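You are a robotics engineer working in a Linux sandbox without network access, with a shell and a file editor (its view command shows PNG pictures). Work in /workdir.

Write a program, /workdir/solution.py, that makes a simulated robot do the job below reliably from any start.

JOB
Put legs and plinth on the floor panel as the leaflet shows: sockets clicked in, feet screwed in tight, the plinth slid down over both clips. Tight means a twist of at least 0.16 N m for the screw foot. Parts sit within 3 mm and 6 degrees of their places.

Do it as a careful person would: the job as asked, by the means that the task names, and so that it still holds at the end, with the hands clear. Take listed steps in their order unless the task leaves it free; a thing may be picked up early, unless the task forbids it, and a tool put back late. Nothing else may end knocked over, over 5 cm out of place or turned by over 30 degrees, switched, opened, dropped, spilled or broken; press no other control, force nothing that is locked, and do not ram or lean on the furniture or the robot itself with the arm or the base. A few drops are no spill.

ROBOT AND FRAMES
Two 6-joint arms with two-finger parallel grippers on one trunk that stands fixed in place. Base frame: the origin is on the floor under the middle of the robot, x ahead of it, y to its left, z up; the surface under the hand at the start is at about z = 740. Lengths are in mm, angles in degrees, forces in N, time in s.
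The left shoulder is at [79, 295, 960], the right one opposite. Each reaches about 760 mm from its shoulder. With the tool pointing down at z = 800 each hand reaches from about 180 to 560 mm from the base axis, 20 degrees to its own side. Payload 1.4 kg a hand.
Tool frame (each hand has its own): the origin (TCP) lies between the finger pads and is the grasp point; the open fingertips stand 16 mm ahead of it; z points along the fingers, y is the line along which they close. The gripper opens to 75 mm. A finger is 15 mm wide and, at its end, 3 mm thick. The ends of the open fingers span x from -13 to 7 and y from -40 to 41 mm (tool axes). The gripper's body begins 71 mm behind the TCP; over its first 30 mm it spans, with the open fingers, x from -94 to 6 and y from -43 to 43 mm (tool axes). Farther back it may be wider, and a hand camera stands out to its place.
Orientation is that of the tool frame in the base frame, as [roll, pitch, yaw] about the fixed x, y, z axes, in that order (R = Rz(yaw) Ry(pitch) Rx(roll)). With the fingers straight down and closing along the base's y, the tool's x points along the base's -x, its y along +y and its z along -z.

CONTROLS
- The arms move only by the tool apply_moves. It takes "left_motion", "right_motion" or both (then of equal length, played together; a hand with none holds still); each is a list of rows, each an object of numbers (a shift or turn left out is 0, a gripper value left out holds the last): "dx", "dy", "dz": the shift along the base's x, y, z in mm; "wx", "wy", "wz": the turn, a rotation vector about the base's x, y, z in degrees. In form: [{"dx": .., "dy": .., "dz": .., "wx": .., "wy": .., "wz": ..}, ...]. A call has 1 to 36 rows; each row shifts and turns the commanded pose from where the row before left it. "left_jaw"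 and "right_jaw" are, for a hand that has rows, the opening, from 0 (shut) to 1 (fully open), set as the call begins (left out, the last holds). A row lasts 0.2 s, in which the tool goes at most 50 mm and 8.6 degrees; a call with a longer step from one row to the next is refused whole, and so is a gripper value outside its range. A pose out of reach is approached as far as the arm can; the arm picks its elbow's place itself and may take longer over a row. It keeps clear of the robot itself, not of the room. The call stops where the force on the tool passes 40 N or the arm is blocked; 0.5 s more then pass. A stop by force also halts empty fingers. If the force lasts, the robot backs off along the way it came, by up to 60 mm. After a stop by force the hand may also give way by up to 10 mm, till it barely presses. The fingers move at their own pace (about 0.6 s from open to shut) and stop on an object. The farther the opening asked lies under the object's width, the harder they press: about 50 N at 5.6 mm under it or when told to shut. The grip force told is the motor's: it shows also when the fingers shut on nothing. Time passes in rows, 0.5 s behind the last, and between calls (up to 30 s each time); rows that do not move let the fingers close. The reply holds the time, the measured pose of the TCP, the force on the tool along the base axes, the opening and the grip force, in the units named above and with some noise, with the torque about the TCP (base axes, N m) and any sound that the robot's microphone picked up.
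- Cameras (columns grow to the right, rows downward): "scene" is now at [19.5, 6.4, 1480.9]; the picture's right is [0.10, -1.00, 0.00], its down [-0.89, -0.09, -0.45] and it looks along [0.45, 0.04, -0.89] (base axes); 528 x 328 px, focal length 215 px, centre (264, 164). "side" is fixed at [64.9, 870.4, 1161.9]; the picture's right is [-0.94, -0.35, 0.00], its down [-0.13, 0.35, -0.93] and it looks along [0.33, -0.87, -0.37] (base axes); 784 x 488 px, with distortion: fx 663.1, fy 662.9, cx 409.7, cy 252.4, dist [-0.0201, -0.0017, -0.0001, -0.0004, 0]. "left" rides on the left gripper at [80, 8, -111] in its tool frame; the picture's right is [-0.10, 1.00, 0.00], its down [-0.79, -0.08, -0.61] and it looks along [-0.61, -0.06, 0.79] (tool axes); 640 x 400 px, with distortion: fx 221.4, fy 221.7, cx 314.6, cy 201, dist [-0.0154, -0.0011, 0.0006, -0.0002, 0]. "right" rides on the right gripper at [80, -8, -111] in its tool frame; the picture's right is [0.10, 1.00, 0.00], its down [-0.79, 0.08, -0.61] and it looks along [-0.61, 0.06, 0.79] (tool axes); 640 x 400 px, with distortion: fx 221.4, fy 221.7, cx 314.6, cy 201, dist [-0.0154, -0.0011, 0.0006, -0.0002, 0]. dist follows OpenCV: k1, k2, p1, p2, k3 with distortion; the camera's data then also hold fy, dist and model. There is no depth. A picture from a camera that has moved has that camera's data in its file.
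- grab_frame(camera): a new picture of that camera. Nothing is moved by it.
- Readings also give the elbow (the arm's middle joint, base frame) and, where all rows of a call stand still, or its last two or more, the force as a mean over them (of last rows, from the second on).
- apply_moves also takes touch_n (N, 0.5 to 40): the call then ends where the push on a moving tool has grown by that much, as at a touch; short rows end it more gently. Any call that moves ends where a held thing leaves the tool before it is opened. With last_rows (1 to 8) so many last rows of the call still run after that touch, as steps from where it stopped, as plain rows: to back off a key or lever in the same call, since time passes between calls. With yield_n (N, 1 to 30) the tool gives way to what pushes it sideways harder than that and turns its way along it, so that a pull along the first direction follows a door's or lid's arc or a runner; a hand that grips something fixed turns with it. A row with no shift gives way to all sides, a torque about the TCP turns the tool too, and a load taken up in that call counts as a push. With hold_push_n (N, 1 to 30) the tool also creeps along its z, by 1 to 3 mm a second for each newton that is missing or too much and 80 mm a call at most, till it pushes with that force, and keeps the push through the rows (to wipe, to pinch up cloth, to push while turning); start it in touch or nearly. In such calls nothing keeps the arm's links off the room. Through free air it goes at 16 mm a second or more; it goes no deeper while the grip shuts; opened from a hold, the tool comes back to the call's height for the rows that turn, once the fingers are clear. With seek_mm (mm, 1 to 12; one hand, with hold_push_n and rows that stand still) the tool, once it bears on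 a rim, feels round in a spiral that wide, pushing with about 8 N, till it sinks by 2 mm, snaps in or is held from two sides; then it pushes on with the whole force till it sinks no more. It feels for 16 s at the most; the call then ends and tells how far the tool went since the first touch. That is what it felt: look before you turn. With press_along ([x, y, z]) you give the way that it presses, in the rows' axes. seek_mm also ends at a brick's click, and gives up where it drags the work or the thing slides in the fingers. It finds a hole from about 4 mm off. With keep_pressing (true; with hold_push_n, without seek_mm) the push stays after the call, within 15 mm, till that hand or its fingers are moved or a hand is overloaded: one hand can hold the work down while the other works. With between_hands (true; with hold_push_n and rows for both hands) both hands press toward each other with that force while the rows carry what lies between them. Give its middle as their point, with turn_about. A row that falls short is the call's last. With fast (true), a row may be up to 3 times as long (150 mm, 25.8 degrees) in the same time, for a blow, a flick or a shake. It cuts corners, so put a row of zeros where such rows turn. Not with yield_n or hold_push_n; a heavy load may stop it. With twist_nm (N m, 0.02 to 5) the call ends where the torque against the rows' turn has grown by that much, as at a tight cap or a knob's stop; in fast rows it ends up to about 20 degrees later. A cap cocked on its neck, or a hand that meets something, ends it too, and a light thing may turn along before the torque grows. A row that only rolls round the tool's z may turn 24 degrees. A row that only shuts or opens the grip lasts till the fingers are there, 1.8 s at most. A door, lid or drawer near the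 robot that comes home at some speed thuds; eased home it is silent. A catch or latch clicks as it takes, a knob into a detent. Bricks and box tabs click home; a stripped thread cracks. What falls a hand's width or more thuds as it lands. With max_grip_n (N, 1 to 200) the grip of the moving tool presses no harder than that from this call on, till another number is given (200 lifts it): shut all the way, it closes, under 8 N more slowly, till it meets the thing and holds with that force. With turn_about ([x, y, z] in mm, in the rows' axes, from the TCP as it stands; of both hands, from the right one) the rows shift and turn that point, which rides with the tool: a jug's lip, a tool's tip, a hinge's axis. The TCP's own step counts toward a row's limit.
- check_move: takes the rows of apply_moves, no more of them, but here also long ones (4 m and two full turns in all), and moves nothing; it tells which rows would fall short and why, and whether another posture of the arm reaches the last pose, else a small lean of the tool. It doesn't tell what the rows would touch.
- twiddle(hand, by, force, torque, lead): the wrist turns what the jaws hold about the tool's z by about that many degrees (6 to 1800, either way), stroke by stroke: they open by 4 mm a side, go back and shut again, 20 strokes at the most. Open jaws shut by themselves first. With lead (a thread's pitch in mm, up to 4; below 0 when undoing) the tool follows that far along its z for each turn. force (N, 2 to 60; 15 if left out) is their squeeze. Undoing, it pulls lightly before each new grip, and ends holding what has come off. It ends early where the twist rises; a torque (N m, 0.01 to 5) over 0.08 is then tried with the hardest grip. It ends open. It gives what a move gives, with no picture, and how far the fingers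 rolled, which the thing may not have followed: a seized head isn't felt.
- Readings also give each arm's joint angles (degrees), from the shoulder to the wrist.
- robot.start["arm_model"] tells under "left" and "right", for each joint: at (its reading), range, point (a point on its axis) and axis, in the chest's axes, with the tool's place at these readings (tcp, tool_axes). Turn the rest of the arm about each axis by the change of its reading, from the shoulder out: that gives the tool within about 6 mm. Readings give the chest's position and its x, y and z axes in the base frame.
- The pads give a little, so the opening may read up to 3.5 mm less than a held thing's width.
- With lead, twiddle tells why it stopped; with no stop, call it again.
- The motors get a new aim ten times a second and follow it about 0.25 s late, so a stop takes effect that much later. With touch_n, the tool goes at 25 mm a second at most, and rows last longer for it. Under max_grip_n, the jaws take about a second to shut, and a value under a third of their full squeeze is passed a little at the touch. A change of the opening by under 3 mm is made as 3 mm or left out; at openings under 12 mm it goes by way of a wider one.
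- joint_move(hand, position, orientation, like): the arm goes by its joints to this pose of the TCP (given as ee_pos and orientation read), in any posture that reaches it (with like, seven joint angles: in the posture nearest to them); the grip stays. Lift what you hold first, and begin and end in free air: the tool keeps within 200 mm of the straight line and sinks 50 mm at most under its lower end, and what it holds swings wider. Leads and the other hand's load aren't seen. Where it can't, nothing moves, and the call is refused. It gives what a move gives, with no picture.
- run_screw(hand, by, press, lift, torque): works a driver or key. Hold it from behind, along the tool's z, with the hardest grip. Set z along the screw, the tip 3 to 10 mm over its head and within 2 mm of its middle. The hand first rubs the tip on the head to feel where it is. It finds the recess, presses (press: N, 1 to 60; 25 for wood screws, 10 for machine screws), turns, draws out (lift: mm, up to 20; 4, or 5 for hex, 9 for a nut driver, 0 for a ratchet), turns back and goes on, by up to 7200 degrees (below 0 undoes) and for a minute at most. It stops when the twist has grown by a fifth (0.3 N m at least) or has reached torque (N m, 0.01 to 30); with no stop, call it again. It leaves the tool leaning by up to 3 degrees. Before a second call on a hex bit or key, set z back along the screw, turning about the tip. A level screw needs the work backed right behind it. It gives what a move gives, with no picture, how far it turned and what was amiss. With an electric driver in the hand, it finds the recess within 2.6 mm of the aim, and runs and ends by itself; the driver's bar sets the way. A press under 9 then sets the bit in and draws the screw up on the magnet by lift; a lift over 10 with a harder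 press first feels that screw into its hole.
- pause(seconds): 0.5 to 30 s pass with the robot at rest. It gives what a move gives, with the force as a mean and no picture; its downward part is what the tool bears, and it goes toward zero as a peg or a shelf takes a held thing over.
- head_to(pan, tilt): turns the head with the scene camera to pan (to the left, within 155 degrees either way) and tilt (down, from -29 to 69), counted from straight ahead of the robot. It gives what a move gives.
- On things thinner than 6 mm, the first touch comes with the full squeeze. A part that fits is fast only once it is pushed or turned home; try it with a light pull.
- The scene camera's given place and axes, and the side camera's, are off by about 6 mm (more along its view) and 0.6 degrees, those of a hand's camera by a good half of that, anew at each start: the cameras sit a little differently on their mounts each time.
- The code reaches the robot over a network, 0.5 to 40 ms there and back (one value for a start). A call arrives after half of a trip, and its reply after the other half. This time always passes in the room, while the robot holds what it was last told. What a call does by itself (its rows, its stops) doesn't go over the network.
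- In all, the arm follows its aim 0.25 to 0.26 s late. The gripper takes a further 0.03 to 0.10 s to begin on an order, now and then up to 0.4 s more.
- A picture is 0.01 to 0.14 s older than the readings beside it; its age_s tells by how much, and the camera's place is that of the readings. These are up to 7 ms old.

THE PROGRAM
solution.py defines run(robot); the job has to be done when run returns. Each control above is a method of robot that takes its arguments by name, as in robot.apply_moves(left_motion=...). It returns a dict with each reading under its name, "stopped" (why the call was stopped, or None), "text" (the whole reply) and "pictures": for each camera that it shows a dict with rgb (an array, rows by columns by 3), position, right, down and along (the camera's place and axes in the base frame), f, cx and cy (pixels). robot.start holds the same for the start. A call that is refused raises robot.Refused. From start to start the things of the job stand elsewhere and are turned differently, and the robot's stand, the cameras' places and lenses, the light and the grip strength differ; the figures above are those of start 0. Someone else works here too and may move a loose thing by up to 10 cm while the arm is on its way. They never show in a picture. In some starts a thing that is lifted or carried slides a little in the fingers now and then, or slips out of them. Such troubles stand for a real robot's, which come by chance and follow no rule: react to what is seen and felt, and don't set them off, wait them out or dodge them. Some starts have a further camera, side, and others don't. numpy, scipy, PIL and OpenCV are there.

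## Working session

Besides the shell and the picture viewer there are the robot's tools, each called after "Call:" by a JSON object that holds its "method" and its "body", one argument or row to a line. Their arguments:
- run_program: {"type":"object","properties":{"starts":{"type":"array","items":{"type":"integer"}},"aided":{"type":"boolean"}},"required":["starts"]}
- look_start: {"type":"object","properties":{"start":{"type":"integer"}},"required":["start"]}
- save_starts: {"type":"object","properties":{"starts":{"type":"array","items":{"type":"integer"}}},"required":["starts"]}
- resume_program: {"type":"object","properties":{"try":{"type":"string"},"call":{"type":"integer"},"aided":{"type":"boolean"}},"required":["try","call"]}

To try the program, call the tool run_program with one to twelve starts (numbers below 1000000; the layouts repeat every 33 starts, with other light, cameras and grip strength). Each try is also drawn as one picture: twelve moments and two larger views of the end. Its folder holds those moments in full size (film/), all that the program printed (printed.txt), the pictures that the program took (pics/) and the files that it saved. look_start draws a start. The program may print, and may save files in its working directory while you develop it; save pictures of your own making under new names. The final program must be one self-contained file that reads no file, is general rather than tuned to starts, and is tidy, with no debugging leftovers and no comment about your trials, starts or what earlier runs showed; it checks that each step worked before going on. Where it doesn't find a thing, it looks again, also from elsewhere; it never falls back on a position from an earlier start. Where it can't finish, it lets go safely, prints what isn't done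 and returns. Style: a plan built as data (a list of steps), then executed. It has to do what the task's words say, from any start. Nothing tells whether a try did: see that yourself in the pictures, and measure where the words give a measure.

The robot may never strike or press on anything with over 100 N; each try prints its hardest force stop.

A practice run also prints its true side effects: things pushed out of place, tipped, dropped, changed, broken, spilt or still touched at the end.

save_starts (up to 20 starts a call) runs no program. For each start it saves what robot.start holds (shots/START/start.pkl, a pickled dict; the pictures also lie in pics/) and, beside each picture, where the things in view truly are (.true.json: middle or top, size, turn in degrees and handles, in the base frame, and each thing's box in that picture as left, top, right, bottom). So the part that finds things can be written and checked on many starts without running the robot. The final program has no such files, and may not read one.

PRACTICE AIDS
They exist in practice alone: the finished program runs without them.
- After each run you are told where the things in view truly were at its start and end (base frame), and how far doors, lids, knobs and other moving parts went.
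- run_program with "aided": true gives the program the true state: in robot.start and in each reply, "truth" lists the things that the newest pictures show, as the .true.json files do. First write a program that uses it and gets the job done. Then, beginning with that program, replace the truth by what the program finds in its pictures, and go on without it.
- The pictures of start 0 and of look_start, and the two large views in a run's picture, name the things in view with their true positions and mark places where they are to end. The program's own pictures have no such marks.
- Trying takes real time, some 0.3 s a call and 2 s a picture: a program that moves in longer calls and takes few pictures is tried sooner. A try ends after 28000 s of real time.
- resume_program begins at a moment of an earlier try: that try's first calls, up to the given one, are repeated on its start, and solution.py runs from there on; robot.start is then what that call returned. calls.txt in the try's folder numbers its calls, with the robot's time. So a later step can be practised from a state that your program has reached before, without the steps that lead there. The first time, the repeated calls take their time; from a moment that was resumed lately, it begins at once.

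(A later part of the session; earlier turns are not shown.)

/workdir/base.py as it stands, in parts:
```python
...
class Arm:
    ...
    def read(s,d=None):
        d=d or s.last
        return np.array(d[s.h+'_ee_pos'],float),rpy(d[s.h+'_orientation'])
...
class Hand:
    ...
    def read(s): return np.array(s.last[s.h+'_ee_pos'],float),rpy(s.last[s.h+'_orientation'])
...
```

Call:
{"method": "run_program", "body": {
  "starts": [344,348,354]
}}

```text
start 344: the program ran to its end; ended at 1550 s after 760 calls; force stops 0; side effects: none; picture: runs/064_start344/film.png
truly, at the start (base frame, mm): floor panel middle [360.0, 50.0, 749.0], turned -90.0 degrees; leg tube middle [223.0, 240.0, 794.0], turned 85.0 degrees; plinth clip middle [556.0, -179.0, 747.0], turned -76.0 degrees; leg tube middle [301.0, 182.0, 774.0], turned -179.0 degrees; plinth clip middle [491.0, -271.0, 756.0], turned 119.0 degrees; leg tube middle [593.0, 292.0, 757.0], turned -100.0 degrees; leg tube middle [545.0, 247.0, 785.0], turned 72.0 degrees; short plinth middle [358.0, -378.0, 799.0], turned 0.0 degrees; leg socket middle [213.0, 487.0, 763.0], turned 91.0 degrees; leg socket middle [445.0, 468.0, 767.0], turned 81.0 degrees; leg socket middle [295.0, 358.0, 768.0], turned -90.0 degrees; leg socket middle [401.0, 349.0, 768.0], turned -124.0 degrees; screw foot middle [268.0, -173.0, 771.0], turned -90.0 degrees; screw foot middle [268.0, -260.0, 771.0], turned -90.0 degrees; screw foot middle [341.0, -147.0, 770.0], turned -8.0 degrees; screw foot middle [391.0, -243.0, 770.0], turned -175.0 degrees
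truly, at the end (base frame, mm): floor panel middle [360.0, 51.0, 749.0], turned -90.0 degrees; leg tube middle [440.0, 155.0, 809.0], turned 147.0 degrees; plinth clip middle [447.0, -55.0, 791.0], turned 90.0 degrees; leg tube middle [260.0, 157.0, 809.0], turned 28.0 degrees; plinth clip middle [447.0, 156.0, 791.0], turned 90.0 degrees; leg tube middle [259.0, -53.0, 810.0], turned 88.0 degrees; leg tube middle [439.0, -55.0, 809.0], turned 28.0 degrees; short plinth middle [480.0, 50.0, 808.0], turned 90.0 degrees; leg socket middle [440.0, 155.0, 766.0], turned -90.0 degrees; leg socket middle [439.0, -55.0, 766.0], turned 90.0 degrees; leg socket middle [259.0, -53.0, 767.0], turned -90.0 degrees; leg socket middle [260.0, 156.0, 766.0], turned 90.0 degrees; screw foot middle [440.0, 155.0, 847.0], turned -57.0 degrees; screw foot middle [260.0, -53.0, 848.0], turned -86.0 degrees; screw foot middle [260.0, 157.0, 847.0], turned 7.0 degrees; screw foot middle [439.0, -55.0, 847.0], turned -148.0 degrees
All parts are in place.

start 348: the program ran to its end; ended at 1694 s after 833 calls; force stops 0; side effects: none; picture: runs/064_start348/film.png
truly, at the start (base frame, mm): floor panel middle [427.0, 45.0, 749.0], turned -90.0 degrees; leg tube middle [290.0, 482.0, 794.0], turned 122.0 degrees; plinth clip middle [574.0, -194.0, 753.0], turned 123.0 degrees; leg tube middle [385.0, 179.0, 774.0], turned 178.0 degrees; plinth clip middle [500.0, -260.0, 756.0], turned 90.0 degrees; leg tube middle [446.0, 272.0, 795.0], turned -90.0 degrees; leg tube middle [586.0, 271.0, 785.0], turned -26.0 degrees; short plinth middle [410.0, -353.0, 799.0], turned 0.0 degrees; leg socket middle [387.0, 510.0, 758.0], turned -98.0 degrees; leg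 socket middle [508.0, 467.0, 767.0], turned 39.0 degrees; leg socket middle [380.0, 354.0, 768.0], turned -164.0 degrees; leg socket middle [510.0, 346.0, 768.0], turned -123.0 degrees; screw foot middle [318.0, -173.0, 771.0], turned -90.0 degrees; screw foot middle [318.0, -260.0, 771.0], turned -90.0 degrees; screw foot middle [410.0, -208.0, 770.0], turned -60.0 degrees; screw foot middle [388.0, -290.0, 770.0], turned -3.0 degrees
truly, at the end (base frame, mm): floor panel middle [418.0, 41.0, 749.0], turned -92.0 degrees; leg tube middle [493.0, -67.0, 809.0], turned 28.0 degrees; plinth clip middle [501.0, -67.0, 791.0], turned 88.0 degrees; leg tube middle [314.0, -60.0, 809.0], turned 146.0 degrees; plinth clip middle [509.0, 143.0, 791.0], turned 88.0 degrees; leg tube middle [501.0, 143.0, 809.0], turned -154.0 degrees; leg tube middle [322.0, 150.0, 809.0], turned -34.0 degrees; short plinth middle [537.0, 36.0, 808.0], turned 88.0 degrees; leg socket middle [502.0, 143.0, 766.0], turned -92.0 degrees; leg socket middle [494.0, -67.0, 766.0], turned -92.0 degrees; leg socket middle [322.0, 150.0, 766.0], turned 88.0 degrees; leg socket middle [314.0, -60.0, 766.0], turned 88.0 degrees; screw foot middle [501.0, 143.0, 847.0], turned -64.0 degrees; screw foot middle [314.0, -60.0, 847.0], turned -95.0 degrees; screw foot middle [493.0, -67.0, 847.0], turned -93.0 degrees; screw foot middle [322.0, 150.0, 847.0], turned 73.0 degrees
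put in tube 4: the right arm was stopped: stopped in row 8 (right hand): the held thing left the tool; the commanded pose is now the measured one
put in tube 4: tube 4 doesn't sit as it should
All parts are in place.

start 354: the program ran to its end; ended at 1390 s after 682 calls; force stops 0; side effects: none; picture: runs/064_start354/film.png
truly, at the start (base frame, mm): floor panel middle [360.0, 50.0, 749.0], turned -90.0 degrees; leg tube middle [221.0, 318.0, 794.0], turned 124.0 degrees; plinth clip middle [619.0, -171.0, 747.0], turned 179.0 degrees; leg tube middle [324.0, 272.0, 795.0], turned -90.0 degrees; plinth clip middle [475.0, -267.0, 756.0], turned 24.0 degrees; leg tube middle [426.0, 238.0, 794.0], turned 146.0 degrees; leg tube middle [579.0, 284.0, 757.0], turned 92.0 degrees; short plinth middle [360.0, -353.0, 799.0], turned 0.0 degrees; leg socket middle [258.0, 490.0, 765.0], turned -99.0 degrees; leg socket middle [425.0, 445.0, 768.0], turned -90.0 degrees; leg socket middle [273.0, 395.0, 767.0], turned -85.0 degrees; leg socket middle [494.0, 351.0, 763.0], turned 78.0 degrees; screw foot middle [264.0, -143.0, 770.0], turned 3.0 degrees; screw foot middle [437.0, -164.0, 770.0], turned 5.0 degrees; screw foot middle [355.0, -173.0, 771.0], turned -90.0 degrees; screw foot middle [355.0, -260.0, 771.0], turned -90.0 degrees
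truly, at the end (base frame, mm): floor panel middle [359.0, 52.0, 749.0], turned -90.0 degrees; leg tube middle [260.0, 157.0, 809.0], turned 28.0 degrees; plinth clip middle [446.0, -54.0, 791.0], turned 90.0 degrees; leg tube middle [439.0, -54.0, 809.0], turned -93.0 degrees; plinth clip middle [448.0, 156.0, 791.0], turned 90.0 degrees; leg tube middle [440.0, 156.0, 809.0], turned 149.0 degrees; leg tube middle [259.0, -51.0, 810.0], turned -31.0 degrees; short plinth middle [479.0, 51.0, 808.0], turned 90.0 degrees; leg socket middle [439.0, -54.0, 766.0], turned 90.0 degrees; leg socket middle [260.0, 157.0, 766.0], turned -90.0 degrees; leg socket middle [440.0, 156.0, 766.0], turned -90.0 degrees; leg socket middle [259.0, -52.0, 767.0], turned 90.0 degrees; screw foot middle [440.0, 156.0, 847.0], turned 59.0 degrees; screw foot middle [259.0, -50.0, 848.0], turned 96.0 degrees; screw foot middle [260.0, 157.0, 847.0], turned -46.0 degrees; screw foot middle [439.0, -54.0, 847.0], turned -72.0 degrees
All parts are in place.
```

View /workdir/runs/064_start344/film.png

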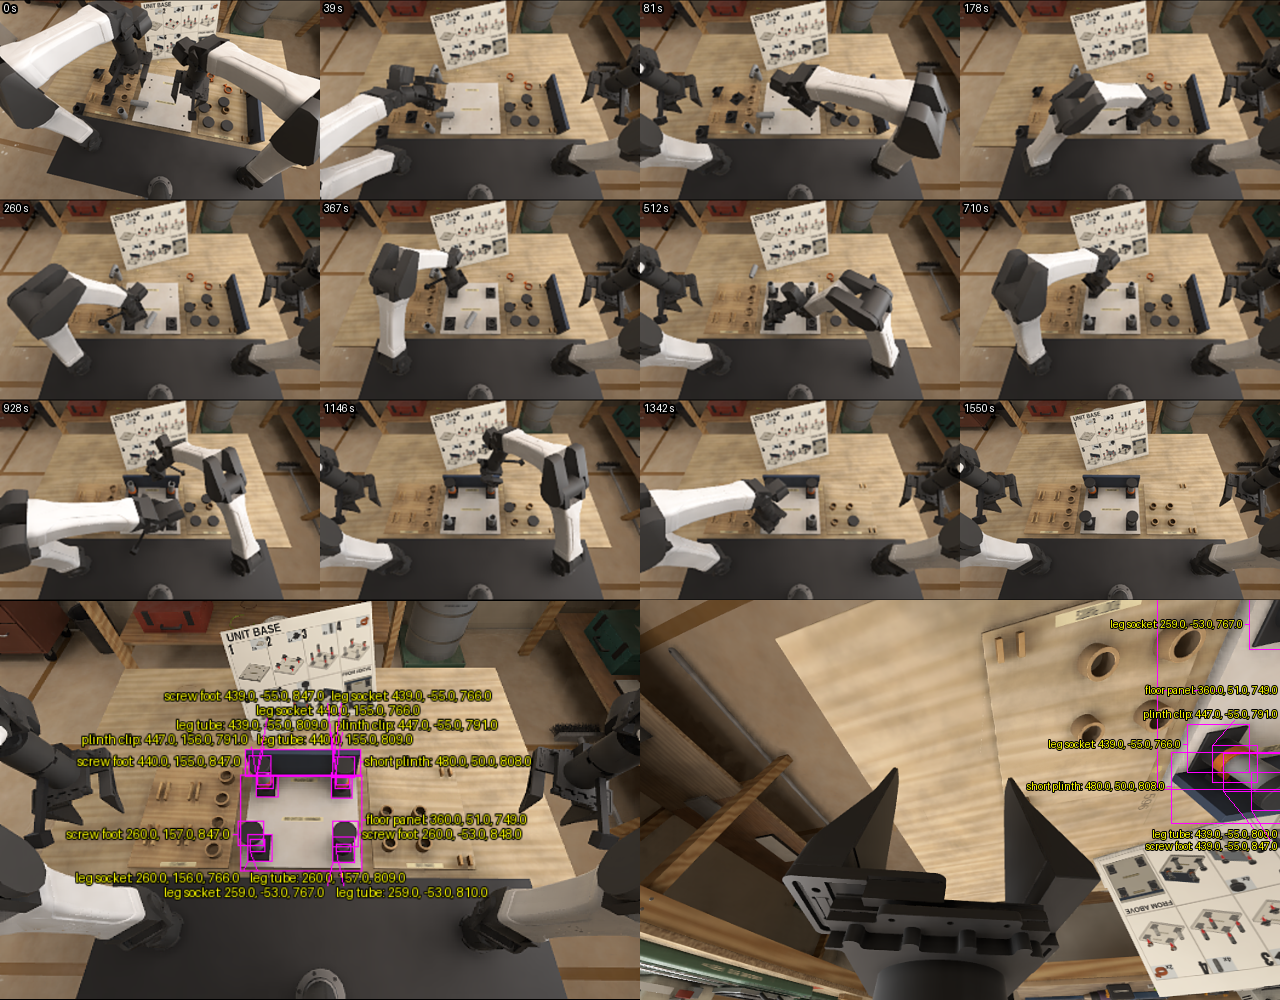

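View /workdir/runs/064_start348/film.png

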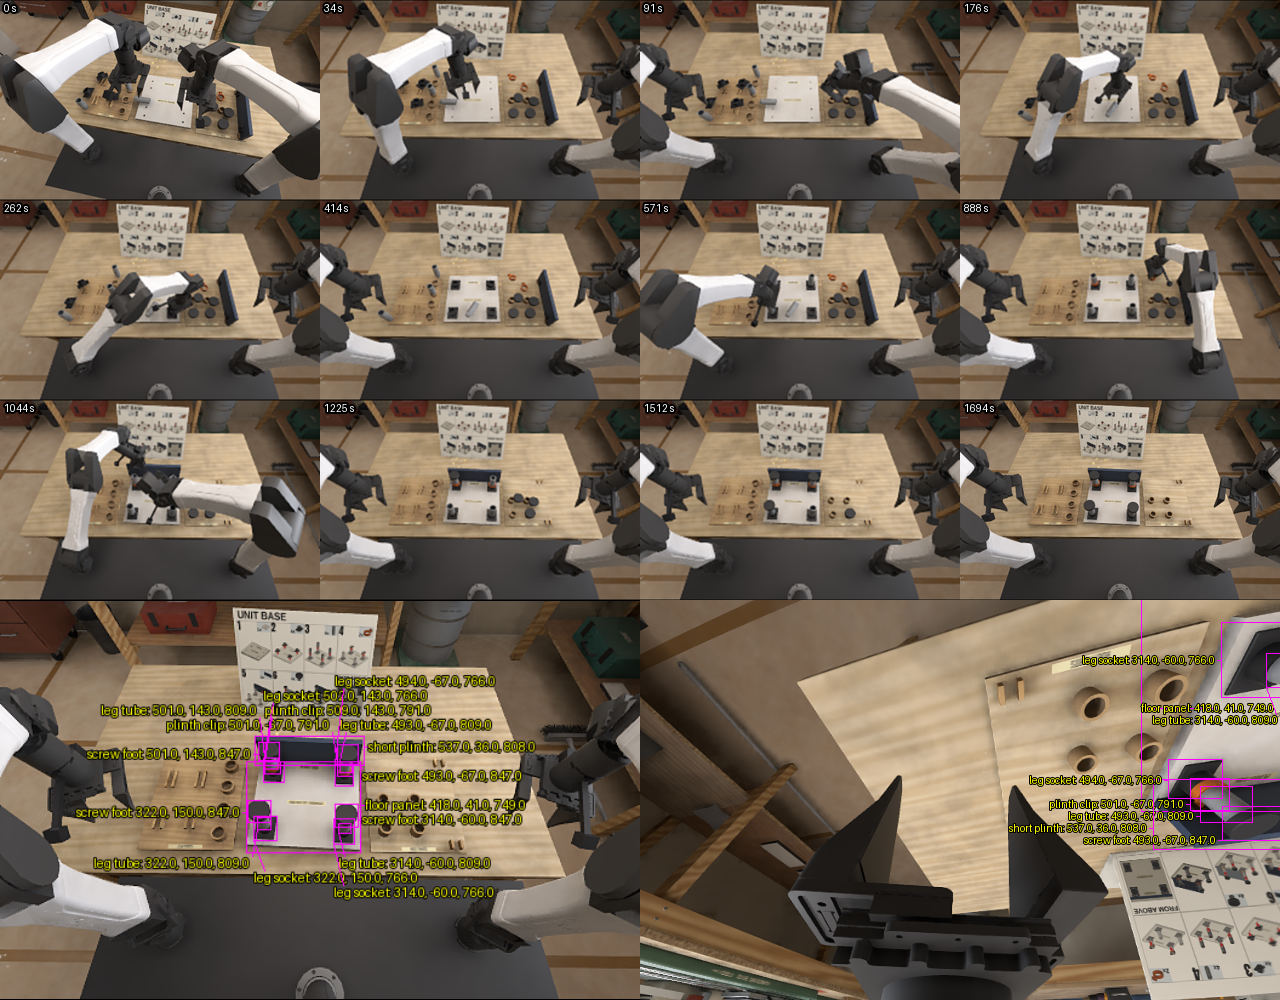

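View /workdir/runs/064_start354/film.png

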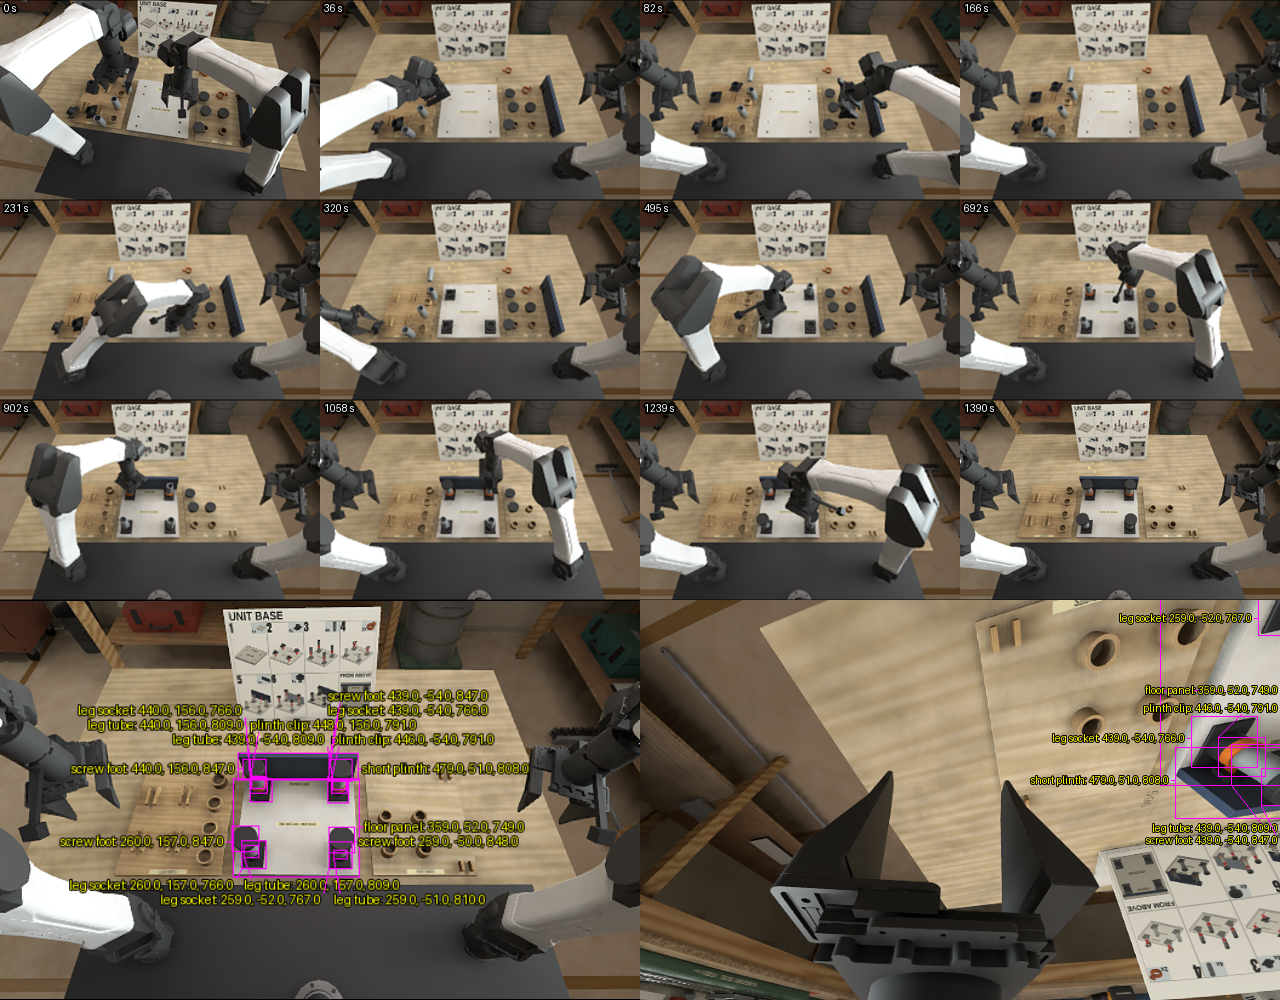

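```bash
cd /workdir; cmp solution.py src_old/final_v61.py && echo same; for d in runs/063_* runs/064_*; do echo "== $d"; cat $d/printed.txt; done; grep -n "open(\|pickle\|truth\|imwrite\|np.load\|np.save\|^import\|^from" solution.py
```

```text
same
== runs/063_start330
put in clip 1: clip 1 doesn't sit as it should
put in clip 2: clip 2 doesn't sit as it should
put in the plinth: the plinth has slid in the fingers
put in the plinth: the right arm was stopped: stopped in row 1 (right hand): the force on the tool passed its limit at 47 N (the readings are from after the stop); the commanded pose is now the measured one
All parts are in place.
== runs/063_start335
put in socket 1: the left arm was stopped: stopped in row 5 (left hand): the held thing left the tool; the commanded pose is now the measured one
All parts are in place.
== runs/063_start339
put in clip 1: clip 1 doesn't sit as it should
put in clip 1: the floor panel isn't where it was
put in clip 2: the right arm was stopped: stopped in row 1 (right hand): the held thing left the tool; the commanded pose is now the measured one
put in clip 2: no way was found to bring a clip to its place
put in clip 2: no way was found to bring a clip to its place
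put in clip 2: no way was found to bring a clip to its place
put in clip 2: no way was found to bring a clip to its place
put in clip 2: no way was found to bring a clip to its place
put in clip 2: no way was found to bring a clip to its place
Not done: clip 2, the plinth, foot 1, foot 2, foot 3, foot 4.
== runs/063_start351
take the plinth off the panel: the right arm was stopped: stopped in row 8 (right hand): the held thing left the tool; the commanded pose is now the measured one
put in clip 1: the clip wasn't gripped as meant
put in the plinth: the right arm was stopped: stopped in row 7 (right hand): the held thing left the tool; the commanded pose is now the measured one
All parts are in place.
== runs/063_start355
put in clip 1: the right arm was stopped: stopped in row 16 (right hand): the arm was blocked; the commanded pose is now the measured one
put in foot 3: the foot wasn't gripped as meant
All parts are in place.
== runs/063_start356
All parts are in place.
== runs/063_start394
put in clip 2: clip 2 doesn't sit as it should
All parts are in place.
== runs/064_start344
All parts are in place.
== runs/064_start348
put in tube 4: the right arm was stopped: stopped in row 8 (right hand): the held thing left the tool; the commanded pose is now the measured one
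put in tube 4: tube 4 doesn't sit as it should
All parts are in place.
== runs/064_start354
All parts are in place.
12:import contextlib
13:import functools
14:import itertools
15:import math
16:from collections.abc import Callable
17:from dataclasses import dataclass
19:import cv2
20:import numpy as np
21:from scipy import ndimage
22:from scipy.optimize import least_squares
23:from scipy.spatial import ConvexHull
24:from scipy.spatial.transform import Rotation
```

```bash
cd /workdir; cmp solution.py src_old/final_v61.py && echo same; python3 -c "import ast;ast.parse(open('solution.py').read());print('parses')"; sed -n 1,12p solution.py; ls runs/064_start344; for d in runs/063_* runs/064_*; do echo "$d: $(grep -c twiddle $d/calls.txt) twiddle calls"; done; grep twiddle runs/064_start344/calls.txt | head -5 | cut -c1-400; grep -n -i "twiddle\|torque=" solution.py
```

```text
same
parses
"""Puts the legs and the plinth on a unit's floor panel: sockets, tubes, clips, plinth, feet.

The arms are soft and read their poses some degrees off, so all fine work goes by the hands' cameras. The panel's
edges and holes first serve as a yardstick for the arms' errors. The parts are found by colour and fitted by their
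edges. Each is measured in the fingers, in one picture with the panel, felt into its place, and looked at once it is
let go. The plan is a list of steps, each with a test of whether it is done; after a setback, the hands are freed,
the table is looked over anew, and the first step that isn't done is taken up again.

Lengths are in mm, angles in degrees, forces in N. Poses are 4x4 matrices in the base frame.
"""

import contextlib
calls.txt
film
film.png
pics
printed.txt
solution.py
runs/063_start330: 0 twiddle calls
runs/063_start335: 0 twiddle calls
runs/063_start339: 0 twiddle calls
runs/063_start351: 0 twiddle calls
runs/063_start355: 0 twiddle calls
runs/063_start356: 0 twiddle calls
runs/063_start394: 0 twiddle calls
runs/064_start344: 0 twiddle calls
runs/064_start348: 0 twiddle calls
runs/064_start354: 0 twiddle calls
439:    def strain(self, joints, point, force, torque=(0, 0, 0)):
```

```bash
cd /workdir; cmp solution.py runs/064_start344/solution.py && echo "same as the file that ran"; grep -n -i "twist\|TIGHT" solution.py | cut -c1-200; grep -c twist_nm runs/06[34]_*/calls.txt
```

```text
same as the file that ran
2499:# ---------------------------------------------------------------- screwing feet tight
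2504:SNUG, TIGHT = 0.12, 0.42  # N m
2550:        """Turn in small steps till the stroke ends or the twist is well over what is asked. Tells whether it is."""
2556:            if arm.torque[2] > TIGHT or self.yaw < self.last + 6 or not self.gripping:
2558:        return arm.torque[2] > TIGHT and self.gripping
2581:def tighten(bench, slot):
2582:    """Turn a foot stroke by stroke: quickly while it is sure to run free, then feeling for the twist."""
2615:        raise Setback(f"{slot.name} didn't get tight")
2670:        steps.append(Step(f"screw {slot.name} tight", lambda: slot.fast, lambda: tighten(bench, slot)))
runs/063_start330/calls.txt:0
runs/063_start335/calls.txt:0
runs/063_start339/calls.txt:0
runs/063_start351/calls.txt:0
runs/063_start355/calls.txt:0
runs/063_start356/calls.txt:0
runs/063_start394/calls.txt:0
runs/064_start344/calls.txt:0
runs/064_start348/calls.txt:0
runs/064_start354/calls.txt:0
```

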